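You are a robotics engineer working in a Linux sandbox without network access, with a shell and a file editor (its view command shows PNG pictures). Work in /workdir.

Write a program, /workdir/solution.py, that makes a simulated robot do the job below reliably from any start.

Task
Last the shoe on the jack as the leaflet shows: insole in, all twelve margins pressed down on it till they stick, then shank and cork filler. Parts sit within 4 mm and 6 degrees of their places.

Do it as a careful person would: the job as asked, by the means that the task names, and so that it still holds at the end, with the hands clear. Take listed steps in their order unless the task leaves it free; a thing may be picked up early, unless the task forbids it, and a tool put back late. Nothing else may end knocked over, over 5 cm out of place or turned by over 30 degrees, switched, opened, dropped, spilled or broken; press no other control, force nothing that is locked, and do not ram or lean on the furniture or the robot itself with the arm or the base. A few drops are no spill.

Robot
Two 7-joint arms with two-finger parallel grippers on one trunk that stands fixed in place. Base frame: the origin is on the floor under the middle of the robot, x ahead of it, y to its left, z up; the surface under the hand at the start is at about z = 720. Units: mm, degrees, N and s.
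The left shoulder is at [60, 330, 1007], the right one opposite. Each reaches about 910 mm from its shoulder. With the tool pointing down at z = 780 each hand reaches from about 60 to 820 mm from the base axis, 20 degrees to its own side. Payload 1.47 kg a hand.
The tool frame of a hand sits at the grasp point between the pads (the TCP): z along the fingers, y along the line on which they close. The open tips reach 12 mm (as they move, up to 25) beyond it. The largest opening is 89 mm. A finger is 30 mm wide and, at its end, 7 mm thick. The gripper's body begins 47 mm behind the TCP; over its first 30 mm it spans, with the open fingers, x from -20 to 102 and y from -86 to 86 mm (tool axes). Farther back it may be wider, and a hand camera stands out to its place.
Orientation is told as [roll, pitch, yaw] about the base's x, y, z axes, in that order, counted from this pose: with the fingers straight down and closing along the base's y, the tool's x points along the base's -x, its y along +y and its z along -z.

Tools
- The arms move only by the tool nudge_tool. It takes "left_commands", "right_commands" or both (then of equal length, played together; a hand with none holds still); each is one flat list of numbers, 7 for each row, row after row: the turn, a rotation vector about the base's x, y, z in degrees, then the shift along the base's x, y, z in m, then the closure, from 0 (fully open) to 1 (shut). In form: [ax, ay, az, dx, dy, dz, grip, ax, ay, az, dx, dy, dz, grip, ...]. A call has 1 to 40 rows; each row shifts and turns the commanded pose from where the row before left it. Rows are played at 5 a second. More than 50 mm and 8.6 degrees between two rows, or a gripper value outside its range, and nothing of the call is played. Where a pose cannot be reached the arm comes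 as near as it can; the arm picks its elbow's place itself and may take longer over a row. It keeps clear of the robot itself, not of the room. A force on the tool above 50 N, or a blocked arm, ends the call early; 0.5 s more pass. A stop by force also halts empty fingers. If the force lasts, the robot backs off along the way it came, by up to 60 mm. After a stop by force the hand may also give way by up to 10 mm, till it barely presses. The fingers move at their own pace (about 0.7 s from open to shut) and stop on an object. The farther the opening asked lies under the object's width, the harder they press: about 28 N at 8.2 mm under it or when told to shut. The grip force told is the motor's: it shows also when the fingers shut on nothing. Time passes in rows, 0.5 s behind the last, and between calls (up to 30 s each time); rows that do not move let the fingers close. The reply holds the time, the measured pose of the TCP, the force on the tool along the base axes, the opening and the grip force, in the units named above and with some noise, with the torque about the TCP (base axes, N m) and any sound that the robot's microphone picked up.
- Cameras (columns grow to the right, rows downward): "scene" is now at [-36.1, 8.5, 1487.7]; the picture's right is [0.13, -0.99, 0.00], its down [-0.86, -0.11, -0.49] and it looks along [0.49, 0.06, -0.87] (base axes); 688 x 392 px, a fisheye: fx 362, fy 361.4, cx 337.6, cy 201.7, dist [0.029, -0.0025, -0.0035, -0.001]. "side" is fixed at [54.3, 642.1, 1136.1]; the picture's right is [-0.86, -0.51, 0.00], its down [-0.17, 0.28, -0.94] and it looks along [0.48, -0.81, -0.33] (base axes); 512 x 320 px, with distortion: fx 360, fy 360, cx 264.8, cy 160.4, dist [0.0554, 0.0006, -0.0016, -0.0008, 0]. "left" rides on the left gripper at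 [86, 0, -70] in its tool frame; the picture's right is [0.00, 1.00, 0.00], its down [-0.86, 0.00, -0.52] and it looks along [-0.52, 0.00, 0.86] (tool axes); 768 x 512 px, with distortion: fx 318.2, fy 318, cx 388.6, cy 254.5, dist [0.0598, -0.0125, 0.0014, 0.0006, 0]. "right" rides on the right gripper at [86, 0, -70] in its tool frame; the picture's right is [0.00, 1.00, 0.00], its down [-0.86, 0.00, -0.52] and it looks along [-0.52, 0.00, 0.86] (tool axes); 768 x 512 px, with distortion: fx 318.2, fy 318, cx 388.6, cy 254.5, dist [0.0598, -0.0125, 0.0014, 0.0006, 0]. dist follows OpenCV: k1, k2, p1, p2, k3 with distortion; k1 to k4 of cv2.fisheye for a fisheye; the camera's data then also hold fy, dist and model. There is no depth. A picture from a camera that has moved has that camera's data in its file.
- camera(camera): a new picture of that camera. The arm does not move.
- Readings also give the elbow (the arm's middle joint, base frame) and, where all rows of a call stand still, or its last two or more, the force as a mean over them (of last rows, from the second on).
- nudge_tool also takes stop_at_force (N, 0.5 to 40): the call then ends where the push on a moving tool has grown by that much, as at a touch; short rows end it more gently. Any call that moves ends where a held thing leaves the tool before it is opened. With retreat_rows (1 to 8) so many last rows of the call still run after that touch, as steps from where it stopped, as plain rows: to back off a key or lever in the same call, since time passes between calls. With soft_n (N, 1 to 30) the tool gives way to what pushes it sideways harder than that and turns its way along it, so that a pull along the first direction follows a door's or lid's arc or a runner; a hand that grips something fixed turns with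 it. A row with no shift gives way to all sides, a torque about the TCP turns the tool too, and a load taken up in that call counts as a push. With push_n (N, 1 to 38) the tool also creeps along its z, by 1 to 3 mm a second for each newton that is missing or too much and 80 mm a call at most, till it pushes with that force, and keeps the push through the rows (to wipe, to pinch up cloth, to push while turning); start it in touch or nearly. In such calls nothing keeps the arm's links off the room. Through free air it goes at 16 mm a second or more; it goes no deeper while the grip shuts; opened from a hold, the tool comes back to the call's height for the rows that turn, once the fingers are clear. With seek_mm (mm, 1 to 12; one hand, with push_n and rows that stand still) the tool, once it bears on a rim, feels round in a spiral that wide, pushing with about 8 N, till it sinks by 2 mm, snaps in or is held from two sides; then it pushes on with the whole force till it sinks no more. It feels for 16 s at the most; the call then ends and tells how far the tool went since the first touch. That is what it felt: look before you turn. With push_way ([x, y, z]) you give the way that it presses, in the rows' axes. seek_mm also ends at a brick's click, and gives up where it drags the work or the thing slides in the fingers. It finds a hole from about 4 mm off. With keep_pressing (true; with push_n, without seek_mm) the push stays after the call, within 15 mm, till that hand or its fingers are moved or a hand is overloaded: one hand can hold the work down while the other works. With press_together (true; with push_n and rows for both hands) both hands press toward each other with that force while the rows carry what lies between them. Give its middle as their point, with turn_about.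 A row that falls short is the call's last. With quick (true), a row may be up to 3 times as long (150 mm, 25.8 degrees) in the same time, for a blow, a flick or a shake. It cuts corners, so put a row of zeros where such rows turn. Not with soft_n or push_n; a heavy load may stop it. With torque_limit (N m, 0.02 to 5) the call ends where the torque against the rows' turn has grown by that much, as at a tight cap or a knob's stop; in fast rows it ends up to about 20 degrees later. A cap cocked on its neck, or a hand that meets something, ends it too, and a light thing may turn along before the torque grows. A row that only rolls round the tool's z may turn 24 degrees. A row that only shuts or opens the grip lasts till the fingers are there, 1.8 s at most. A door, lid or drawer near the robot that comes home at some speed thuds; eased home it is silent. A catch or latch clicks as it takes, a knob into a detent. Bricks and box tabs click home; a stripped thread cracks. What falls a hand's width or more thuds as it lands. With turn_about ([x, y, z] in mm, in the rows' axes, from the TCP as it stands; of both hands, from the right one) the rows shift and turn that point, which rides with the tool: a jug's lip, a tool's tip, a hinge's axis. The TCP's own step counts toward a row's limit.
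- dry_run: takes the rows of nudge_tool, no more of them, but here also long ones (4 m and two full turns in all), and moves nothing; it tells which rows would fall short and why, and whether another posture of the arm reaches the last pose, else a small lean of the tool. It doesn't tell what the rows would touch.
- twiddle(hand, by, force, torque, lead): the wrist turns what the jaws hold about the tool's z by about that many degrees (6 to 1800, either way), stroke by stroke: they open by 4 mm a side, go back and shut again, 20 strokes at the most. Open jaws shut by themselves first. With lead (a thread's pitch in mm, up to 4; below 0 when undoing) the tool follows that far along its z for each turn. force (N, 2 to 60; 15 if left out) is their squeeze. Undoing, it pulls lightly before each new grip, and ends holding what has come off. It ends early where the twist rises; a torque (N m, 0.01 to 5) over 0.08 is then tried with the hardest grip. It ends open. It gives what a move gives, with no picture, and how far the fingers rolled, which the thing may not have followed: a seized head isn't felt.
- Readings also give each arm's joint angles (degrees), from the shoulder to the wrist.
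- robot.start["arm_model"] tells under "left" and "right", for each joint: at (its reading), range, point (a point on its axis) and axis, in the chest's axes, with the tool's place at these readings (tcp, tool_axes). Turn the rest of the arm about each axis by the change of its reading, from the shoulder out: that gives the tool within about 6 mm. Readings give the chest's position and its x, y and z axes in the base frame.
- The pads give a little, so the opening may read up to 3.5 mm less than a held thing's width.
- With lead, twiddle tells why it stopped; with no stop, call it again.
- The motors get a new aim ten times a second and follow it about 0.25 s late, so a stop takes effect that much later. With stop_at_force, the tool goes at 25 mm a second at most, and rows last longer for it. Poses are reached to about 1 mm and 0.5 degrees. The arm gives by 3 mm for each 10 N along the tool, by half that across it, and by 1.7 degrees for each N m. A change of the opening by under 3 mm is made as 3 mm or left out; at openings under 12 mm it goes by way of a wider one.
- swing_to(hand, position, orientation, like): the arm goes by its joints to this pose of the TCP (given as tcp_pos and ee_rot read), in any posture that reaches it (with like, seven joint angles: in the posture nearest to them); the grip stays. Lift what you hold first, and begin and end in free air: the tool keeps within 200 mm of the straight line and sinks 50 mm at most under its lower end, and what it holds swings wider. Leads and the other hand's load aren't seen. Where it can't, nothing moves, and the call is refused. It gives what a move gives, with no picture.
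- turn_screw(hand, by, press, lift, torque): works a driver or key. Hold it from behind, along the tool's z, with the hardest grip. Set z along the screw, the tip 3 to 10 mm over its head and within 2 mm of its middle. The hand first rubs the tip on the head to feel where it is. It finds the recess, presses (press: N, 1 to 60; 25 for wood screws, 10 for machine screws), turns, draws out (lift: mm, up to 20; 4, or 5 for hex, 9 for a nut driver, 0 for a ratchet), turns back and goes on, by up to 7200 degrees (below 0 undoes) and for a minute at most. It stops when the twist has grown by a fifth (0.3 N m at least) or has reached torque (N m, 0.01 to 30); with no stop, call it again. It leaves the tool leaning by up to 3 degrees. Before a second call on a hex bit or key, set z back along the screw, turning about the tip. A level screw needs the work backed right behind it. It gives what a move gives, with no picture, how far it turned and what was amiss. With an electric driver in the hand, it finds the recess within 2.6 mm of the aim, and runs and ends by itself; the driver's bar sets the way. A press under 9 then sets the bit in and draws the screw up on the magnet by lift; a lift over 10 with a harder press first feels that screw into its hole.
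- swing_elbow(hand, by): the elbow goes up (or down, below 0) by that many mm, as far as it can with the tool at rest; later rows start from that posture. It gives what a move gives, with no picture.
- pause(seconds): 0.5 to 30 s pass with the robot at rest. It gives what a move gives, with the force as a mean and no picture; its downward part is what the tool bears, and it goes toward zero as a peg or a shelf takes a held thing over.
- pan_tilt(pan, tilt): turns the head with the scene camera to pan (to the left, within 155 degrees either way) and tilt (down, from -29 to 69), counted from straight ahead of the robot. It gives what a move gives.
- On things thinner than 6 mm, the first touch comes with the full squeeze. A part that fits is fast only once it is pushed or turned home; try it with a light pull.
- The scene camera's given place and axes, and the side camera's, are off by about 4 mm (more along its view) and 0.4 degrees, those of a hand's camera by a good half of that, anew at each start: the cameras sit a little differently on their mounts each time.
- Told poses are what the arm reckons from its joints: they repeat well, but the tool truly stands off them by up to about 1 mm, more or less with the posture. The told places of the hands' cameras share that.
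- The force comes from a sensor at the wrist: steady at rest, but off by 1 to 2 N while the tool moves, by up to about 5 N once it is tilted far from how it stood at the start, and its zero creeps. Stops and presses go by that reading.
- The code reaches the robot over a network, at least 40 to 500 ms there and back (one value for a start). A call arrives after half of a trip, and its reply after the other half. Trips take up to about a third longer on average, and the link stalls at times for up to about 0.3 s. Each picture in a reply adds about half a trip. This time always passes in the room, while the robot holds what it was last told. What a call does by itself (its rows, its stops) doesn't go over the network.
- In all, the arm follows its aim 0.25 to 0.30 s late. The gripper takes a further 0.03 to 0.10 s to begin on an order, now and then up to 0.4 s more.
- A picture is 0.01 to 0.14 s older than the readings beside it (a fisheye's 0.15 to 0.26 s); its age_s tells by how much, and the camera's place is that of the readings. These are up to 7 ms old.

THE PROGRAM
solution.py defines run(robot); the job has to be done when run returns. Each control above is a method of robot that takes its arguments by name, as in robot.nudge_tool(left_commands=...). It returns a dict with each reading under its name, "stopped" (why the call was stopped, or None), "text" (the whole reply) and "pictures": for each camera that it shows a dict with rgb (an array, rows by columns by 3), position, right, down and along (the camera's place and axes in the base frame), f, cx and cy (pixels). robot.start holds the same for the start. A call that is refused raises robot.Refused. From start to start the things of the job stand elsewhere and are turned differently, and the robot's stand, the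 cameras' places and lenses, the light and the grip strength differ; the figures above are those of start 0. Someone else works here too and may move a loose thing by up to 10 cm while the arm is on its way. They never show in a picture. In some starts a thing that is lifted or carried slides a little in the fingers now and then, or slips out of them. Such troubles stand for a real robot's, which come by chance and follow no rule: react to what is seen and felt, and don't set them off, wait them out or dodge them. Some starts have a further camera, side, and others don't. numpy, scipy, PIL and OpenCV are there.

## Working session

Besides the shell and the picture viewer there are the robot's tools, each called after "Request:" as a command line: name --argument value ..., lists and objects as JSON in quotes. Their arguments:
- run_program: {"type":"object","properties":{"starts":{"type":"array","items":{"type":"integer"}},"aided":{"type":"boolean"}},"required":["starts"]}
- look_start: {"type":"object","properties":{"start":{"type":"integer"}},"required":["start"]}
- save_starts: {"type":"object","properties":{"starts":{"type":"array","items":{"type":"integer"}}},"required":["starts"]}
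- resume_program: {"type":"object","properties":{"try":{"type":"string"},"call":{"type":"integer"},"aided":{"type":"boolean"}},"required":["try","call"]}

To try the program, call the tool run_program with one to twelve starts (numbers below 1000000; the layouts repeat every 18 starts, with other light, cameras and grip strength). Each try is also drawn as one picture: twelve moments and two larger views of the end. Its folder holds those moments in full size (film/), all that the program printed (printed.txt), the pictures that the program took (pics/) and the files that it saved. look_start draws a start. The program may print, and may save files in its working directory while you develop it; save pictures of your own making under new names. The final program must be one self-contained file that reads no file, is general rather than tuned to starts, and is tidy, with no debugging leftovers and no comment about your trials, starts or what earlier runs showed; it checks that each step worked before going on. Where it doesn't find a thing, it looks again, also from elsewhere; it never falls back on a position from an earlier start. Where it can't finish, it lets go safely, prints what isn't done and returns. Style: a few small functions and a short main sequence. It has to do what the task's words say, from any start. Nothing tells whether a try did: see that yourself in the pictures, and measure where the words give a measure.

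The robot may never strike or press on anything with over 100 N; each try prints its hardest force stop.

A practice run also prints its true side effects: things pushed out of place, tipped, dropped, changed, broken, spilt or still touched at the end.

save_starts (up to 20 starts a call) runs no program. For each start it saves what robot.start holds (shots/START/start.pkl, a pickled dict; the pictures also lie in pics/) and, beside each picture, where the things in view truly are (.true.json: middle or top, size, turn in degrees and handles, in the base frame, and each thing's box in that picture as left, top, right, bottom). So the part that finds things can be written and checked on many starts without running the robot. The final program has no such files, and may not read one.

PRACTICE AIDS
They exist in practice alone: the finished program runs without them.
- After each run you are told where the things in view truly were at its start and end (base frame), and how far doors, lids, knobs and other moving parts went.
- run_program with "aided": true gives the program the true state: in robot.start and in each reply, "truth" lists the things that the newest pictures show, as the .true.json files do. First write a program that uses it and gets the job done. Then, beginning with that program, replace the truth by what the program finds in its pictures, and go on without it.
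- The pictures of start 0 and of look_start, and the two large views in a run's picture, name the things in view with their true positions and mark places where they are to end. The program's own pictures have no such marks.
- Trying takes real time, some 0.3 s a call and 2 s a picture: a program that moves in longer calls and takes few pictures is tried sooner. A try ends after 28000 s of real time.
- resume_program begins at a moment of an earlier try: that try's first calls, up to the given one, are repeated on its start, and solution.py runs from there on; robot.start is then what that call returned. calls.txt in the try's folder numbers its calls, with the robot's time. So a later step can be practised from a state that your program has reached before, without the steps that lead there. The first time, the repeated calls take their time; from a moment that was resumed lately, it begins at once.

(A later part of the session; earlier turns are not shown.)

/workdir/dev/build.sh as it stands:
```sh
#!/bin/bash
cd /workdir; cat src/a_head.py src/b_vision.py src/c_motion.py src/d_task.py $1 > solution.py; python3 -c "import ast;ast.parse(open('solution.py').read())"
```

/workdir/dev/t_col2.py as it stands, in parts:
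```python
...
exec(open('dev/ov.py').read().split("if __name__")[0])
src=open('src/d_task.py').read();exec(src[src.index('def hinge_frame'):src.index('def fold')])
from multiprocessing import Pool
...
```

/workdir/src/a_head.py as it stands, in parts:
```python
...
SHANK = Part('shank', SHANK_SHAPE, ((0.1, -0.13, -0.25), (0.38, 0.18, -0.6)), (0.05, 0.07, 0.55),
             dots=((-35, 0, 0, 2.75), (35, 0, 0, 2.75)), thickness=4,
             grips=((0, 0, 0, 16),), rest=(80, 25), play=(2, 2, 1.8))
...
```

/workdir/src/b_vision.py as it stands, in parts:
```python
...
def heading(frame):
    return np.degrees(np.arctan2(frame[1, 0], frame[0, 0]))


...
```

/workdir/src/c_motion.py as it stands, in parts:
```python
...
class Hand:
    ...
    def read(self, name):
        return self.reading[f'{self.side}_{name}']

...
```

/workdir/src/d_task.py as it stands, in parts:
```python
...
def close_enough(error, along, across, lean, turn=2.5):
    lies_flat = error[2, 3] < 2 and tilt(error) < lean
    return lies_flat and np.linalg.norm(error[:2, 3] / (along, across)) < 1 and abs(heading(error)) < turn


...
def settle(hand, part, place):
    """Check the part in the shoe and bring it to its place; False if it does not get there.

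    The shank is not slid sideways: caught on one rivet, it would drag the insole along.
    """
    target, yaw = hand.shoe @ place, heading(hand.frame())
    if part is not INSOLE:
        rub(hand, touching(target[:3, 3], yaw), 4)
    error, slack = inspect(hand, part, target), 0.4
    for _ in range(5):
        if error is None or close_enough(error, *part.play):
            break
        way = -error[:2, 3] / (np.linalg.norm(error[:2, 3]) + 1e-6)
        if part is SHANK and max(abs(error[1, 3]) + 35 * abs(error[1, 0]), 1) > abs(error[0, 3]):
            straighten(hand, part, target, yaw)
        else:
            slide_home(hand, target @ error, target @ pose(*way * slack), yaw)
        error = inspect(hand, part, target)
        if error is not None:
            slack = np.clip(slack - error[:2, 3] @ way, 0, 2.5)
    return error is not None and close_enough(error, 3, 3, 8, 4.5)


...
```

```bash
cd /workdir && cat src/a_head.py src/c_motion.py
```

```text
"""Last a shoe on the jack: insole, twelve margins, shank, cork filler.

Units are mm, degrees and N. A pose is a 4 x 4 matrix in the base frame. A part's
frame lies in its top face, x toward the toe. A hand's frame lies at the TCP and is
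parallel to the base frame while the fingers point down and close along y.
"""
from collections import namedtuple
from contextlib import suppress
from functools import lru_cache
from heapq import heappop, heappush
from itertools import product

import cv2
import numpy as np
from scipy.optimize import least_squares
from scipy.spatial.transform import Rotation

TABLE_TOP, JACK_BASE, REST_BOARD, REST_BATTENS, LAST_TOP, HINGE = 720, 730, 740, 750, 834, 837
SAFE_HEIGHT, TRAVEL_HEIGHT, LOOK_HEIGHT = 890, 925, 1030
OPEN, GRIP_DEPTH, REST_TRAVEL = 88.7, 12, 44
PARKED_JOINTS = [44, -51, -30, 135, -23, 91, -157]
STRAIGHT_ELBOW = 26  # joint 4 reads less than this only at the arm's full stretch

SOLE = np.array([
    (-141, -2.5), (-138, -13.5), (-132.7, -20.6), (-125.2, -25.6), (-113.7, -29.2), (-89.8, -31.2),
    (-44.7, -29.8), (-14.8, -32.1), (-2.3, -34.4), (20.2, -39.9), (42.2, -42.9), (54.2, -43.4),
    (73.2, -41.4), (86.7, -38.7), (105.3, -31.3), (127.8, -19.8), (136, -14.1), (141, -7.7),
    (141, 12.3), (136.2, 21), (124.7, 28.6), (109.3, 35.9), (97.8, 39.8), (85.8, 42.5),
    (72.8, 43.3), (57.8, 43), (43.3, 40.8), (20.2, 30.8), (5.2, 25.6), (-13.3, 21.7), (-28.3, 22.2),
    (-50.3, 24.5), (-73.8, 29), (-91.8, 30.1), (-113.3, 29.6), (-122.8, 27.4), (-132.3, 21.8),
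    (-138.2, 13.8), (-141, 4.5)])
CORK_SHAPE = np.array([
    (-48.8, -17.1), (-47, -20.5), (-44.5, -22), (-29.7, -23.7), (-18, -23.9), (-1.2, -22.4),
    (9.5, -20.2), (28.5, -12.2), (45.8, -2.8), (48.5, 0.1), (49, 5.9), (46, 9.9), (32, 17),
    (13.3, 23.3), (0.5, 24.1), (-14.2, 23.8), (-24, 22.8), (-45.5, 13.2), (-48.7, 9.4)])
SHANK_SHAPE = np.array([(-50, -4), (-46, -8), (46, -8), (50, -4),
                        (50, 4), (46, 8), (-46, 8), (-50, 4)], float)
# The insole that the folded margins leave open at the forepart, counted from the cork's place.
HOLLOW_SHAPE = np.array([
    (-48.3, -26.9), (-30.3, -29.4), (-11.3, -28.6), (0.7, -27.1), (12.7, -23.4), (26.7, -17.1),
    (49.2, -5.1), (49.2, 11.9), (26.7, 23.2), (8.7, 28.9), (-13.3, 28.9), (-23.3, 28.2),
    (-33.3, 25.2), (-48.3, 19.1)])

FULL = np.log(260)  # an overexposed channel, as View.logs holds it

# colours: the ends of the part's range, as log red/green, log green/blue and log brightness
#   counted from the table's; spread: how far they stray.
# dots: (x, y, z, radius) of rivets or holes.
# grips: (x, y, yaw, width) of places where its edges run about parallel.
# handle: a further grip, by which the other hand can take it over.
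# rest: the middle of its rest, counted along the part, and that rest's half width.
# play: how far it may lie off its place, along and across, and how far tilted, before it is corrected.
Part = namedtuple('Part', 'name outline colours spread dots thickness grips handle rest play',
                  defaults=[(), 0, (), None, None, None])
LAST = Part('last', SOLE, ((-0.2, 0.05, 0.2), (-0.28, 0.4, -0.1)), (0.07, 0.12, 0.5))
INSOLE = Part('insole', SOLE, ((0.005, 0.14, 0.05), (0.07, 0.29, -0.8)), (0.025, 0.05, 0.35),
              dots=((-72, -2.7, 1.2, 2.4), (-2, -2.7, 1.2, 2.4)), thickness=3.4,
              grips=((-26, -4.1, -3.4, 56), (-110, -0.4, -1.5, 60.5)), handle=(-68, -1.5, -3, 60),
              rest=(0, 35), play=(1.8, 1.8, 8))
SHANK = Part('shank', SHANK_SHAPE, ((0.1, -0.13, -0.25), (0.38, 0.18, -0.6)), (0.05, 0.07, 0.55),
             dots=((-35, 0, 0, 2.75), (35, 0, 0, 2.75)), thickness=4,
             grips=((0, 0, 0, 16),), rest=(80, 25), play=(2, 2, 1.8))
CORK = Part('cork filler', CORK_SHAPE, ((0.24, 0.35, -0.08), (0.39, 0.5, -1.05)), (0.05, 0.1, 0.35),
            thickness=4, grips=((-7, 0, 2.6, 47),), handle=(28, 2.5, 2, 42),
            rest=(-67, 25), play=(1.3, 1.2, 8))
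HOLLOW = INSOLE._replace(outline=HOLLOW_SHAPE, dots=(), thickness=0)

# Where the parts are laid. Folding the toe margins pushes the insole back a little.
INSOLE_ON_LAST, SHANK_ON_INSOLE, CORK_ON_LAST = (0.7, 0, 3.4), (-37, -2.7, 4), (73.3, 0.2, 7.4)

# A level rectangle: the frame in the middle of its top, and its half length and half width.
Block = namedtuple('Block', 'frame size')

# The margins in the leaflet's order: the middle of the hinge and its heading, inward to its left.
MARGINS = (
    {'toe tip': (142.5, 3, 90), 'inner toe': (111.6, 36, 157.6), 'outer toe': (111.6, -30, 26)},
    {'inner ball': (50.5, 44, 190.4), 'outer ball': (51.6, -45, 0.6),
     'inner waist': (-19.5, 27, 184), 'outer waist': (-19.5, -36, -7.5)},
    {'inner quarter': (-83.5, 31, 175.4), 'outer quarter': (-83.8, -33, -0.6),
     'inner heel corner': (-126.5, 28, 207.3), 'outer heel corner': (-126.5, -27, -28.1),
     'heel back': (-142.8, 0, -90)})

SQUARE = np.array([(x, y, 0) for x, y in product(np.linspace(-1, 1, 13), repeat=2)
                   if 1 in (abs(x), abs(y))])

# The corners of the shut fingertips, in the hand's frame.
FINGERTIPS = np.array([(x, y, -25) for x in (-15, 15) for y in (-7, 7)])

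# The straight edges of the open right-side finger against what lies behind it, in the hand's frame.
FINGER_EDGES = np.array([
    (13.96, -44.35, 22.29, 13.98, -44.35, -8.35), (9.29, -44.35, -10.84, -10.81, -44.35, -10.9),
    (-15, -47.2, -11.27, -15, -51.27, -11.24), (-15, -52.26, -8.75, -15, -52.27, 4.58),
    (-14, -53.91, 6.95, -14, -54.02, 26.57), (-17, -52.55, 29.46, -17, -55.13, 30.04)]).reshape(-1, 2, 3)


# ---------------------------------------------------------------- motion

class Unfinished(Exception):
    """A step that could not be done."""


def finger_length(opening):
    """How far the fingertips reach beyond the TCP."""
    return np.interp(opening, [0, 17, 35, 53, 71, OPEN], [25, 25.3, 24.4, 22.3, 18.4, 12])


def touching(spot, yaw, side=(1, 0), lean=0):
    """The frame of a hand that leans to that side and has its shut fingertips on the spot."""
    axis = np.array([-side[1], side[0], 0]) / np.hypot(*side[:2])
    tool = pose(yaw=yaw)
    tool[:3, :3] = Rotation.from_rotvec(axis * lean, degrees=True).as_matrix() @ tool[:3, :3]
    corners = apply(tool, FINGERTIPS)
    return pose(*spot - np.average(corners, 0, np.exp(-corners[:, 2]))) @ tool


class Hand:
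    """One arm with its gripper and camera, and the last's pose as this hand measures it."""

    def __init__(self, robot, side):
        self.robot, self.side, self.reading = robot, side, robot.start
        self.sign = 1 if side == 'left' else -1
        self.shoulder = np.array([60, 330 * self.sign])
        self.opening, self.taken_from = OPEN, None
        self.mount, self.table_colour, self.shoe = np.eye(4), None, None

    def read(self, name):
        return self.reading[f'{self.side}_{name}']

    def frame(self):
        return pose(*self.read('tcp_pos'), *self.read('ee_rot')[::-1])

    def easy_yaw(self, yaw):
        """The yaw, kept away from the end of the wrist's range."""
        return self.sign * max(self.sign * wrap(yaw), -20)

    def nearer(self, frame, by):
        """The frame, shifted level toward the shoulder."""
        way = self.shoulder - frame[:2, 3]
        return pose(*by * way / np.linalg.norm(way)) @ frame

    def coordinates(self, frame):
        """Position, yaw, pitch and roll, with the yaw within the range that the wrist can turn."""
        yaw, pitch, roll = angles(frame)
        middle = 105 * self.sign
        return np.r_[frame[:3, 3], middle + wrap(yaw - middle), pitch, roll]

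    def rows(self, targets, step, turn):
        rows, here = [], self.frame()
        for target in targets:
            start, end = self.coordinates(here), self.coordinates(target)
            count = max(np.linalg.norm((end - start)[:3]) / step, abs(end - start)[3:].sum() / turn, 1)
            for point in np.linspace(start, end, int(np.ceil(count)) + 1)[1:]:
                there = pose(*point)
                rotation = Rotation.from_matrix(there[:3, :3] @ here[:3, :3].T).as_rotvec(degrees=True)
                rows.append([*rotation, *(there - here)[:3, 3] / 1000])
                here = there
        return rows

    def commands(self, rows):
        closure = 1 - self.opening / OPEN
        return {f'{self.side}_commands': [float(value) for row in rows for value in (*row, closure)]}

    def reaches(self, *targets):
        """Whether the hand gets through the targets with some reach to spare."""
        rows = self.rows([self.nearer(target, -12) for target in targets], 2000, 100)
        return 'every row is in reach' in self.robot.dry_run(**self.commands(rows))

    def swing(self, target, like):
        """Go by the joints to the target, in the posture nearest to those joint angles."""
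        with suppress(self.robot.Refused):
            self.reading = self.robot.swing_to(hand=self.side, position=target[:3, 3].tolist(),
                                               orientation=angles(target)[::-1].tolist(), like=like)

    def move(self, *targets, step=45, rest=0, **options):
        """Go through the targets by step mm a row, then stand for rest rows; False if cut short."""
        rows = self.rows(targets, step, 8) + [[0] * 6] * rest
        for first in range(0, len(rows), 40):
            self.reading = self.robot.nudge_tool(**self.commands(rows[first:first + 40]), **options)
            joints = self.read('joint angles')
            if joints[3] < STRAIGHT_ELBOW:  # rows can't bend an elbow that has gone past straight
                self.swing(raised(self.nearer(self.frame(), 45), 20), [*joints[:3], 70, *joints[4:]])
                return False
            if self.reading['stopped'] or any('out of reach' in key for key in self.reading):
                return False
        return True

    def is_free(self):
        """Whether the last move met nothing and ended higher than the shoe."""
        return not self.reading['stopped'] and self.frame()[2, 3] > SAFE_HEIGHT

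    def travel(self, target, step=45):
        """Go up, across above the shoe, and down to the target; False if cut short."""
        up, over = (at_height(frame, max(frame[2, 3], TRAVEL_HEIGHT)) for frame in (self.frame(), target))
        if self.move(up, over, target, step=step):
            return True
        return self.is_free() and self.move(over, target, step=step)

    def rise(self, step=25):
        self.move(at_height(self.frame(), TRAVEL_HEIGHT), step=step)

    def feel(self, target, step=4, force=4):
        """Go slowly to the target; False if something is touched on the way."""
        return self.move(target, step=step, stop_at_force=force)

    def press(self, force):
        self.move(rest=10, push_n=force, push_way=[0, 0, -1])

    def drag(self, target, force, step):
        """Go to the target while pressing down with that force; stop where something is in the way."""
        self.move(target, step=step, rest=2, push_n=force, push_way=[0, 0, -1], stop_at_force=14)

    def grip(self, opening):
        self.opening = min(max(opening, 0), OPEN)
        self.move(rest=2)

    def holds(self):
        return 2.5 < self.read('gripper_width') - self.opening < 13

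    def let_go(self):
        """Open a little at first, so that the fingers guide the part as it sinks, and rise."""
        self.grip(self.read('gripper_width') + 1.5)
        self.grip(self.opening + 3.5)
        self.taken_from = None
        self.rise(step=15)

    def put_back(self):
        """Set a held part down where it was taken from."""
        if self.taken_from is not None and self.holds() and self.travel(raised(self.taken_from, 40), 25):
            self.feel(self.taken_from, step=3, force=3)
            self.let_go()

    def park(self):
        """Go to the hand's own side of the bench, the elbow outward; False if it does not get there."""
        home = pose(330, 350 * self.sign, 1060)
        if np.allclose(self.read('joint angles'), PARKED_JOINTS, atol=5):
            return True
        if self.travel(home) or self.travel(home) or self.is_free():
            self.swing(home, PARKED_JOINTS)
        return distance(self.frame(), home) < 30

    def view(self):
        picture = self.robot.camera(camera=self.side)['pictures'][self.side]
        return View(picture, self.mount, self.table_colour)

    def look_from(self, spot, height, yaw=0):
        """A view with the TCP at that height and the camera as near above the spot as it gets."""
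        wanted = pose(*spot[:2], height, self.easy_yaw(yaw)) @ pose(x=86)
        frames = [self.nearer(wanted, by) for by in range(0, 200, 20)]
        self.opening = OPEN
        self.travel(next(filter(self.reaches, frames), wanted))
        return self.view()

    def calibrate(self, shoe):
        """Learn the camera's mount and the table's colour from a picture beside the shoe."""
        for along in (-60, 0, -120):
            view = self.look_from(apply(shoe, [along, 110 * self.sign, 0]), LOOK_HEIGHT)
            mount, share = fit_mount(view.picture, self.frame())
            if share > 0.6:
                view.learn_table_colour(shoe)
                self.mount, self.table_colour = mount, view.table_colour
                return
        raise Unfinished(f'the {self.side} camera does not show its fingers')
```

```bash
cd /workdir && python3 - <<'E'
p='src/d_task.py'
s=open(p).read()
s=s.replace("""        if part is SHANK and max(abs(error[1, 3]) + 35 * abs(error[1, 0]), 1) > abs(error[0, 3]):
""","""        if part is SHANK and abs(heading(error)) > 1.5:
""")
s=s.replace("""    The shank is not slid sideways: caught on one rivet, it would drag the insole along.
""","""    A shank that lies askew is not slid: caught on one rivet, it would drag the insole along.
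""")
s=s.replace("""    return error is not None and close_enough(error, 3, 3, 8, 4.5)
""","""    return error is not None and close_enough(error, 3, 3, part.play[2] + 0.3, 4.5)
""")
open(p,'w').write(s)
E
diff -r src src_v13; cat dev/skew.py dev/skew2.py; cat dev/hook.py | head -80
```

```text
diff -r src/a_head.py src_v13/a_head.py
52c52
< # play: how far it may lie off its place, along and across, and how far tilted, before it is corrected.
---
> # play: how far it may lie off its place, along and across, before it is slid there.
59c59
<               rest=(0, 35), play=(1.8, 1.8, 8))
---
>               rest=(0, 35), play=(1.8, 1.8))
62c62
<              grips=((0, 0, 0, 16),), rest=(80, 25), play=(2, 2, 1.8))
---
>              grips=((0, 0, 0, 16),), rest=(80, 25), play=(2, 2))
65c65
<             rest=(-67, 25), play=(1.3, 1.2, 8))
---
>             rest=(-67, 25), play=(1.3, 1.2))
diff -r src/c_motion.py src_v13/c_motion.py
127,129c127
<         """Open a little at first, so that the fingers guide the part as it sinks, and rise."""
<         self.grip(self.read('gripper_width') + 1.5)
<         self.grip(self.opening + 3.5)
---
>         self.grip(self.opening + 15)
diff -r src/d_task.py src_v13/d_task.py
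385c385
<     """Bring the held part down over its place and let it go."""
---
>     """Bring the held part down over its place and let it go; False if it is lost on the way."""
395a396
>     kept = hand.holds()
396a398
>     return kept
417,430c419,421
< def close_enough(error, along, across, lean, turn=2.5):
<     lies_flat = error[2, 3] < 2 and tilt(error) < lean
<     return lies_flat and np.linalg.norm(error[:2, 3] / (along, across)) < 1 and abs(heading(error)) < turn
< 
< 
< def straighten(hand, part, target, yaw):
<     """Push the part sideways onto the target with both fingers, neither gripping it nor bearing on it."""
<     grip = part.grips[0]
<     frame = grasp(target, grip, 0 if abs(wrap(yaw - heading(target))) < 90 else 180)
<     hand.opening = grip[3] + 16
<     if hand.travel(at_height(frame, TRAVEL_HEIGHT)):
<         reach_down(hand, frame, grip[3])
<         hand.grip(grip[3] + 1)
<         hand.let_go()
---
> def close_enough(error, play, turn):
>     lies_flat = error[2, 3] < 2 and tilt(error) < 8
>     return lies_flat and np.linalg.norm(error[:2, 3] / play) < 1 and abs(heading(error)) < turn
434,437c425
<     """Check the part in the shoe and bring it to its place; False if it does not get there.
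< 
<     A shank that lies askew is not slid: caught on one rivet, it would drag the insole along.
<     """
---
>     """Check the part in the shoe and slide it to its place; its pose counted from there, or None."""
443c431
<         if error is None or close_enough(error, *part.play):
---
>         if error is None or close_enough(error, part.play, 2.5):
446,449c434
<         if part is SHANK and abs(heading(error)) > 1.5:
<             straighten(hand, part, target, yaw)
<         else:
<             slide_home(hand, target @ error, target @ pose(*way * slack), yaw)
---
>         slide_home(hand, target @ error, target @ pose(*way * slack), yaw)
453c438
<     return error is not None and close_enough(error, 3, 3, part.play[2] + 0.3, 4.5)
---
>     return error if error is not None and close_enough(error, 3, 4.5) else None
459c444
<     for _ in range(5):
---
>     for attempt in range(5):
461,464c446,450
<         if held is not None:
<             put(hand, part, held, place)
<         if settle(hand, part, place):
<             return
---
>         error = settle(hand, part, place) if held is None or put(hand, part, held, place) else None
>         if error is not None:
>             rides_on_a_rivet = part is SHANK and tilt(error) > 1.8
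>             if not rides_on_a_rivet or attempt > 1:
>                 return

# ---- simulated: the shank's first placement is turned about one of its holes, or shifted
_put1=put;_first=[True]
def put(hand,part,held,place):
    if part is SHANK and _first[0]:
        _first[0]=False
        rng=np.random.default_rng(SEED+int(abs(sum(hand.robot.start['left_joint angles']))*10))
        end,yaw=rng.choice([-35,35]),rng.choice([-1,1])*rng.uniform(3.3,5.5)
        shift=rng.uniform(-5,5,2)*(SEED>0)
        print(_S['n'],'DROP skew',end,round(yaw,1),shift);place=place@pose(*shift)@pose(end,yaw=yaw)@pose(-end)
    return _put1(hand,part,held,place)

# ---- simulated: the shank's first placement is shifted along, and a little sideways
_put1=put;_first=[True]
def put(hand,part,held,place):
    if part is SHANK and _first[0]:
        _first[0]=False
        rng=np.random.default_rng(SEED+int(abs(sum(hand.robot.start['left_joint angles']))*10))
        shift=rng.choice([-1,1])*rng.uniform(3,8),rng.uniform(-2.5,2.5),0,rng.uniform(-1.5,1.5)
        print(_S['n'],'DROP skew',np.array(shift));place=place@pose(*shift)
    return _put1(hand,part,held,place)


# ================= dev hook
import pickle as _pk
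np.set_printoptions(precision=1,suppress=True,linewidth=200)
_NAME={'insole':'riveted insole board','shank':'wooden shank','cork filler':'cork filler'}
_S=dict(all={},n=0,truth={},t=0,fits=[])
def _par(M): return np.r_[M[:3,3],Rotation.from_matrix(M[:3,:3]).as_euler('xyz',degrees=True)[::-1]]
class _R:
    def __init__(s,r): s._r=r; s.start=r.start; s.Refused=r.Refused
    def __getattr__(s,k):
        f=getattr(s._r,k)
        def g(**kw):
            _S['n']+=1;r=f(**kw)
            if k=='camera': _S['pic']=_S['n'];_S['k']=_S.get('k',-1)+1
            if r.get('truth'): _S['truth']={t['name']:t for t in r['truth']};_S.setdefault('all',{}).update(_S['truth'])
            if k=='swing_to' and kw['like']!=PARKED_JOINTS: print(' ',_S['n'],'UNBEND',kw['hand'],r[kw['hand']+'_tcp_pos'],r[kw['hand']+'_joint angles'],r['stopped'])
            if k=='nudge_tool': _S['j4']=min(_S.get('j4',999),r['left_joint angles'][3],r['right_joint angles'][3]);_S['j7']=max(_S.get('j7',0),abs(r['left_joint angles'][6]),abs(r['right_joint angles'][6]))
            if k=='nudge_tool':
                h='left' if 'left_commands' in kw else 'right';_S['t']=r['t']
                short=[str(v)[:70] for q,v in r.items() if 'out of reach' in q]
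                if short: print(' ',_S['n'],'SHORT',short)
                if (r['stopped'] and not(kw.get('stop_at_force')==2 and 'changed by' in r['stopped'] and r[h+'_gripper_width']<2)) or short or ('push_n' in kw and (kw['push_n']!=10 or abs(r[h+'_wrist_force'][2]-10)>2.5 or abs(r[h+'_ee_rot'][1])>2)) or 'sound' in r['text'].lower() or 'heard' in r['text'].lower():
                    ex=[l[:90] for l in r['text'].split('\n') if not l.startswith(('t:','left','right','chest','head','stop'))]
                    print(' ',_S['n'],'t',r['t'],h,r[h+'_tcp_pos'],r[h+'_ee_rot'],'F',r[h+'_wrist_force'],'w',r[h+'_gripper_width'],(r['stopped'] or '').replace('the force on the tool changed by as much as','touch'+' '*99)[11:110].strip(),ex or '')
            return r
        return g
def _wrap(name,show):
    f=globals()[name]
    def g(*a,**k):
        r=f(*a,**k);show(r,*a,**k);return r
    globals()[name]=g
def _err(part,P):
    t=_S['truth'].get(_NAME.get(part.name))
    return f"true {t['centre']} yaw {t['yaw']} tilt {t['tilt']}" if t else ''
def _fit(r,views,part,guess,*a):
    P,s=r
    if len(views)==1 and len(a)!=2 or part.outline is None: print(_S['n'],'fit',part.name,_par(P),'share %.2f'%s,_err(part,P))
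    _S['fits'].append(dict(pic=_S['pic'],k=_S['k'],part=part.name,up=not any(part.outline is o for o in(SOLE,CORK_SHAPE,SHANK_SHAPE,None)),rivets=part.outline is None,frame=views[-1].frame,frames=[v.frame for v in views],table=views[0].table_colour,guess=guess,P=P,share=s,truth=_S['truth'],args=a))
_wrap('fit_part',_fit)
_wrap('refit',lambda r,v,p,g:print(_S['n'],'refit',p.name,None if r is None else _par(relative(r,g))))
_wrap('fit_mount',lambda r,*a:print(_S['n'],'mount',_par(r[0]),round(r[1],2)))
def _rec(r,views,part,c):
    F=[f for f in _S['fits'] if f['pic']==_S['pic']]
    best=[max([f['share'] for f in F if f['up']==u],default=0) for u in(False,True)]
    print(_S['n'],'recognise',part.name,None if r is None else('DOWN' if r[0] is not part else 'up'),'' if r is None else _par(r[1]),'shares %.2f %.2f'%tuple(best),len(F),_err(part,None))
_wrap('recognise',_rec)
_wrap('plan',lambda r,b,p,f,pl,stuck:print(_S['n'],'plan NONE',_par(relative(f,b.shoe))) if r is None else print(_S['n'],'plan',r[0].side,r[1][0][0],r[1][1],'shift',None if r[2] is None else r[2][:2]@b.shoe[:2,:2],'at',_par(relative(f,b.shoe))[[0,1,3]],'clear %.1f'%clearance(b,grasp(f,*r[1]),r[1][0][3]+7),'stuck' if stuck else ''))
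_wrap('take',lambda r,h,p,*a:print(_S['n'],'took',p.name,'w',h.read('gripper_width'),None if r is None else _par(r)))
_wrap('hand_over',lambda r,g,h,p,*a:print(_S['n'],'handed',p.name,'w',h.read('gripper_width'),None if r is None else _par(r)))
_wrap('put',lambda r,h,p,held,place,*a:print(_S['n'],'put',p.name,r,'place',_par(h.shoe@place)))
_wrap('settle',lambda r,h,p,*a:print(_S['n'],'settle',p.name,r))
_wrap('straighten',lambda r,h,*a:print(_S['n'],'STRAIGHTEN'))
_g0=Hand.grip
def _g(s,o):
    _g0(s,o);print('   grip',round(s.opening,1),'->',s.read('gripper_width'),s.read('finger_force'),s.read('tcp_pos'),s.read('wrist_force'))
Hand.grip=_g
_wrap('rub',lambda r,h,t,f,m=None,*a,**k:print(_S['n'],'rub',_par(t),f,None if m is None else _par(m@t)-_par(t)))
_wrap('find_rivets',lambda r,h:print(_S['n'],'rivets',_par(r)))
def _keep(r,b):
    _S.setdefault('states',{})[_S['n']]=dict(shoe=b.shoe,shoe_top=b.shoe_top,rest_slid=b.rest_slid,rest=b.rest and tuple(b.rest),hands=[{k:getattr(h,k) for k in('opening','mount','table_colour','shoe')} for h in b.hands]);print(_S['n'],'STATE')
    _pk.dump(_S['states'],open('states.pkl','wb'))
for _n in('find_shoe','lay_insole','last_margins','lay_shank'): _wrap(_n,_keep)
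_wrap('standing_margins',lambda r,*a:print(_S['n'],'standing',r,{k[10:-7]:v['now'] for k,v in _S['truth'].items() if 'now' in v and k[10:-7] in a[1]}))
def _end(robot):
    T={t['name']:t for t in robot.camera(camera='scene').get('truth',[])};T={**_S['all'],**T}
    A,B=[],[]
    for g in MARGINS:
        for n,m in g.items():
            t=T.get(f'jack shoe {n} margin')
            if t: A.append(complex(m[0],29 if n=='inner waist' else m[1]));B.append(complex(*t['pivot'][:2]))
    if not A: return
    A=np.array(A);B=np.array(B);r=((B-B.mean())*np.conj(A-A.mean())).sum();y=45*round(np.degrees(np.angle(r))/45);r=np.exp(1j*np.radians(y));c=B.mean()-r*A.mean()
    o=[]
    for n,p in(('riveted insole board',0),('wooden shank',-37-2.4j),('cork filler',72.8-.3j)):
        t=T[n];e=(complex(*t['centre'][:2])-c)/r-p;o.append('%s(%.1f,%.1f z%d y%d t%d)'%(n[:1],e.real,e.imag,t['centre'][2],t['yaw']-y,t['tilt']))
    print('END t%d'%_S['t'],*o,'up',[k[10:-7] for k,t in T.items() if t.get('now',0)>2 and 'margin' in k])
_run=run
def run(robot):
    import sys,io,contextlib
```

```bash
cd /workdir && cat src/b_vision.py
```

```text
# ---------------------------------------------------------------- geometry

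def pose(x=0., y=0., z=0., yaw=0., pitch=0., roll=0.):
    matrix = np.eye(4)
    matrix[:3, :3] = Rotation.from_euler('xyz', [roll, pitch, yaw], degrees=True).as_matrix()
    matrix[:3, 3] = x, y, z
    return matrix


def apply(frame, points):
    return np.asarray(points, float) @ frame[:3, :3].T + frame[:3, 3]


def heading(frame):
    return np.degrees(np.arctan2(frame[1, 0], frame[0, 0]))


def tilt(frame):
    return np.degrees(np.arccos(min(frame[2, 2], 1)))


def wrap(angle, period=360):
    return (angle + period / 2) % period - period / 2


def raised(frame, by):
    return pose(z=by) @ frame


def at_height(frame, z):
    return raised(frame, z - frame[2, 3])


def levelled(frame):
    return pose(*frame[:3, 3], heading(frame))


def relative(frame, base):
    return np.linalg.inv(base) @ frame


def distance(frame, other):
    """The level distance between two frames."""
    return np.linalg.norm((frame - other)[:2, 3])


def angles(frame):
    """Yaw, pitch and roll."""
    return Rotation.from_matrix(frame[:3, :3]).as_euler('xyz', degrees=True)[::-1]


def gap(points, block):
    """How far the points stay outside the block, seen from above; below 0 if one is inside."""
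    return (abs(apply(np.linalg.inv(block.frame), points)[..., :2]) - block.size).max(-1).min()


def upturned(part):
    """The part as it looks when it lies face down, with its frame in the face that is up."""
    return part._replace(outline=part.outline[::-1] * [1, -1], dots=(),
                         grips=[(x, -y, -yaw, width) for x, y, yaw, width in part.grips])


def rim(outline, count=120):
    """Evenly spaced points on an anticlockwise outline, and their outward normals."""
    ring = np.vstack([outline, outline[:1]])
    run = np.r_[0, np.cumsum(np.linalg.norm(np.diff(ring, axis=0), axis=1))]
    at = np.linspace(0, run[-1], count, endpoint=False)
    points = np.column_stack([np.interp(at, run, ring[:, 0]), np.interp(at, run, ring[:, 1]), 0 * at])
    normals = np.cross(np.roll(points, -1, 0) - np.roll(points, 1, 0), [0, 0, 1])
    return points, normals / np.linalg.norm(normals, axis=1, keepdims=True)


# ---------------------------------------------------------------- vision

class View:
    """A picture with its camera; mount corrects the camera's told place."""

    def __init__(self, picture, mount=np.eye(4), table_colour=None):
        self.picture, self.table_colour, self.likenesses = picture, table_colour, {}
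        self.frame = np.eye(4)
        self.frame[:3] = np.column_stack([picture[k] for k in ('right', 'down', 'along', 'position')])
        self.frame = self.frame @ mount
        self.rgb = cv2.GaussianBlur(np.asarray(picture['rgb'], np.float32), (0, 0), 0.8)
        self.logs = np.log(self.rgb + 10)

    def project(self, points):
        p, k = self.picture, self.picture['dist']
        local = (points - self.frame[:3, 3]) @ self.frame[:3, :3]
        x, y = (local[..., i] / np.maximum(local[..., 2], 1e-3) for i in (0, 1))
        r2 = x * x + y * y + 1e-12
        if p['model'] == 'fisheye':
            angle = np.arctan(np.sqrt(r2))
            scale = angle * np.polyval([*k[3::-1], 1], angle ** 2) / np.sqrt(r2)
            x, y = x * scale, y * scale
        else:
            r2 = np.minimum(r2, 3)
            scale = 1 + r2 * (k[0] + r2 * (k[1] + r2 * k[4]))
            x, y = (x * scale + 2 * k[2] * x * y + k[3] * (r2 + 2 * x * x),
                    y * scale + 2 * k[3] * x * y + k[2] * (r2 + 2 * y * y))
        return np.stack([p['cx'] + p['f'] * x, p['cy'] + p['fy'] * y], -1)

    def learn_table_colour(self, shoe):
        """Take the commonest light hue where the table lies on the near side of the leaflet."""
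        grid = apply(at_height(shoe, TABLE_TOP), np.mgrid[-260:120:12, -300:301:12, :1].T[0])
        logs = sample(self.logs, self.project(grid)).reshape(-1, 3)
        weight = np.exp(2 * logs[:, 2]) * (logs[:, 1] < FULL)

        def fits(shade):
            away = (colours_of(logs, shade, brighter=1) - shade)[:, :2] / [0.015, 0.025]
            return np.exp(-0.5 * (away ** 2).sum(1))

        shade = max(colours_of(logs, np.zeros(3)), key=lambda shade: fits(shade) @ weight)
        greens = logs[fits(shade) > 0.3, 2] + shade[1]
        self.table_colour = np.r_[shade[:2], np.median(greens[greens > np.quantile(greens, 0.9) - 0.4])]

    def likeness(self, part):
        """How well each pixel has one of the part's shades, from 0 to 1."""
        if part.name not in self.likenesses:
            shades = np.float32(self.table_colour + np.linspace(*part.colours, 16))
            weights = np.float32(part.spread) ** -2
            away = np.min([(colours_of(self.logs, shade) - shade) ** 2 @ weights for shade in shades], 0)
            self.likenesses[part.name] = np.exp(-0.5 * away)
        return self.likenesses[part.name]


def colours_of(logs, shade, brighter=0):
    """The pixels' colours; an overexposed channel may hide the shade, at most so much brighter."""
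    red, green, blue = np.moveaxis(logs, -1, 0)
    green = np.maximum(green, (green > FULL) * np.minimum(blue + shade[1], shade[2] + brighter))
    red = np.maximum(red, (red > FULL) * (np.minimum(green, shade[2] + brighter) + shade[0]))
    return np.stack([red - green, green - blue, green], -1)


def sample(image, pixels):
    pixels = np.clip(pixels, -9, 2000).astype(np.float32)
    return cv2.remap(image, pixels[..., 0], pixels[..., 1], cv2.INTER_LINEAR)


def search(view, part, centre, height, radius, roll=0, cell=2.):
    """Where within radius of centre the part's outline, narrowed by the roll, best holds its colour."""
    half = int((abs(part.outline).max() + 12) / cell)
    steps = np.arange(-half - int(radius / cell), half + int(radius / cell) + 1) * cell
    x, y = np.meshgrid(centre[0] + steps, centre[1] + steps)
    top_view = sample(view.likeness(part), view.project(np.dstack([x, y, np.full_like(x, height)])))
    best = (-1, None)
    for yaw in range(-88, 92 if part is SHANK else 272, 4):
        corners = part.outline @ pose(yaw=yaw, roll=roll)[:2, :2].T / cell + half
        inside = np.zeros((2 * half + 1,) * 2, np.uint8)
        cv2.fillPoly(inside, [np.int32(corners * 16)], 1, shift=4)
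        around = cv2.dilate(inside, np.ones((3, 3), np.uint8), iterations=int(9 / cell)) - inside
        template = np.float32(inside / inside.sum() - around / around.sum())
        _, score, _, (i, j) = cv2.minMaxLoc(cv2.matchTemplate(top_view, template, cv2.TM_CCORR))
        if score > best[0]:
            best = (score, pose(x[j + half, i + half], y[j + half, i + half], height, yaw))
    return best


def find_edges(view, likeness, pixels, normals, reach):
    """Where the likeness ends along the normals, within reach of the pixels, and how surely."""
    contrast = view.rgb @ np.float32([[1, 0, 0.1], [-1, 1, 0.1], [0, -1, 0.1]])
    lines = pixels[:, None] + np.arange(-reach - 3, reach + 3.01, 0.25)[:, None] * normals[:, None]
    along = normals[:, None, ::-1] * [1, -1]
    colour, like = (sum(sample(image, lines + k * along) for k in (-1.5, 0, 1.5)) / 3
                    for image in (contrast, likeness))
    step = np.linalg.norm(colour[:, 16:-8] - colour[:, 8:-16], axis=2)
    leaves = np.clip(like[:, :-24] - like[:, 24:], 0, 1)
    rows, best = np.arange(len(pixels)), (np.sqrt(step) * np.minimum(leaves, 0.3)).argmax(1)
    visible = ((pixels > 3) & (pixels < np.array(likeness.shape[::-1]) - 4)).all(1)
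    weight = visible * np.minimum(leaves[rows, best] / 0.2, 1) * np.minimum(step[rows, best] / 4, 1)
    return lines[rows, best + 12], normals, weight, visible


def fit_edges(likenesses, edges, spread, reaches):
    """Fit a model to the edges in one or more views; its parameters and the share that fits.

    edges(x, view) gives the pixels of the model's points and a normal pointing out of it at each.
    The parameters x are expected within spread of zero; reaches are search widths in pixels.
    """
    x = np.zeros(len(spread))
    for reach in reaches:
        finds = [find_edges(view, like, *edges(x, view), reach) for view, like in likenesses.items()]
        found, normals, weight, visible = map(np.concatenate, zip(*finds))

        def misses(x):
            return ((np.vstack([edges(x, view)[0] for view in likenesses]) - found) * normals).sum(1)

        scale = max(reach / 5, 0.5)
        x = least_squares(lambda x: np.r_[weight * robust(misses(x), scale), x / spread], x,
                          x_scale=spread, max_nfev=15).x
    return x, np.mean((abs(misses(x)) < 1.5) & (weight > 0.4)) / max(visible.mean(), 0.7)


def robust(misses, scale):
    """Residuals whose squares give the Cauchy loss."""
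    return np.sign(misses) * np.sqrt(np.log1p((misses / scale) ** 2))


def pixel_normals(view, points, tangents):
    pixels = view.project(points)
    along = view.project(points + 0.3 * tangents) - pixels
    along /= np.linalg.norm(along, axis=1, keepdims=True) + 1e-9
    return pixels, along[:, ::-1] * [-1, 1]


def silhouette(part, camera):
    """Points and tangents of the part's edges for a camera at that place, all in the part's frame."""
    points, normals = rim(part.outline) if part.outline is not None else np.zeros((2, 0, 3))
    points[((camera - points) * normals).sum(1) > 0, 2] -= part.thickness / 2
    tangents = np.cross([0, 0, 1], normals)
    for *centre, radius in part.dots:
        axis = (camera - centre) / np.linalg.norm(camera - centre) if centre[2] else [0, 0, 1]
        ring = np.cross(axis, rim(np.array([(1, 0), (0, 1), (-1, 0), (0, -1)]), 12)[0])
        ring /= np.linalg.norm(ring, axis=1, keepdims=True)
        points = np.vstack([points, centre + radius * ring])
        tangents = np.vstack([tangents, np.cross(ring, axis)])
    return points, tangents


def fit_part(views, part, guess, spread, reaches=(16, 8, 4, 2)):
    """The part's pose near guess; spread is for its own x, y, z, yaw, pitch and roll."""
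    shapes = {view: silhouette(part, relative(view.frame, guess)[:3, 3]) for view in views}

    def edges(x, view):
        frame, (points, tangents) = guess @ pose(*x), shapes[view]
        return pixel_normals(view, apply(frame, points), tangents @ frame[:3, :3].T)

    x, share = fit_edges({view: view.likeness(part) for view in views}, edges, np.array(spread), reaches)
    return guess @ pose(*x), share


def fit_mount(picture, hand):
    """How a hand's camera really sits, from the outlines of its open fingers."""
    view = View(picture)
    told = view.frame
    lines = [np.linspace(a, b, int(np.linalg.norm(b - a) / 2) + 2) for a, b in FINGER_EDGES]
    points = np.vstack(lines)
    tangents = np.vstack([np.gradient(line, axis=0) for line in lines])
    points = apply(hand, np.vstack([points, points * [1, -1, 1]]))
    tangents = np.vstack([tangents, tangents * [-1, 1, -1]]) @ hand[:3, :3].T

    def edges(x, view):
        view.frame = told @ pose(*x)
        return pixel_normals(view, points, tangents)

    dark = np.clip(1 - view.rgb.mean(2) / 160, 0, 1)
    x, share = fit_edges({view: dark}, edges, np.array([2, 2, 2, .25, .25, .25]), (24, 12, 6, 3, 2))
    return pose(*x), share
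```

```bash
cd /workdir && (cat dev/hook.py dev/skew2.py; echo SEED=0) > /tmp/h.py; bash dev/build.sh /tmp/h.py; sed -n 80,120p dev/hook.py; ls runs | tail -12
```

```text
    import sys,io,contextlib
    with open('log.txt','w') as f,contextlib.redirect_stdout(f):
        try: _run(_R(robot));_end(robot)
        finally: _pk.dump(_S['fits'],open('fits.pkl','wb'))
    print([l[:120] for l in open('log.txt') if 'Not done' in l or 'UNBEND' in l or 'SHORT' in l],'j4',_S.get('j4'),'j7',_S.get('j7'))
072_start130027
072_start130028
073_start130018
073_start130021
073_start130023
073_start130027
074_start130017
074_start130018
074_start130022
074_start130026
074_start130030
074_start80019
```

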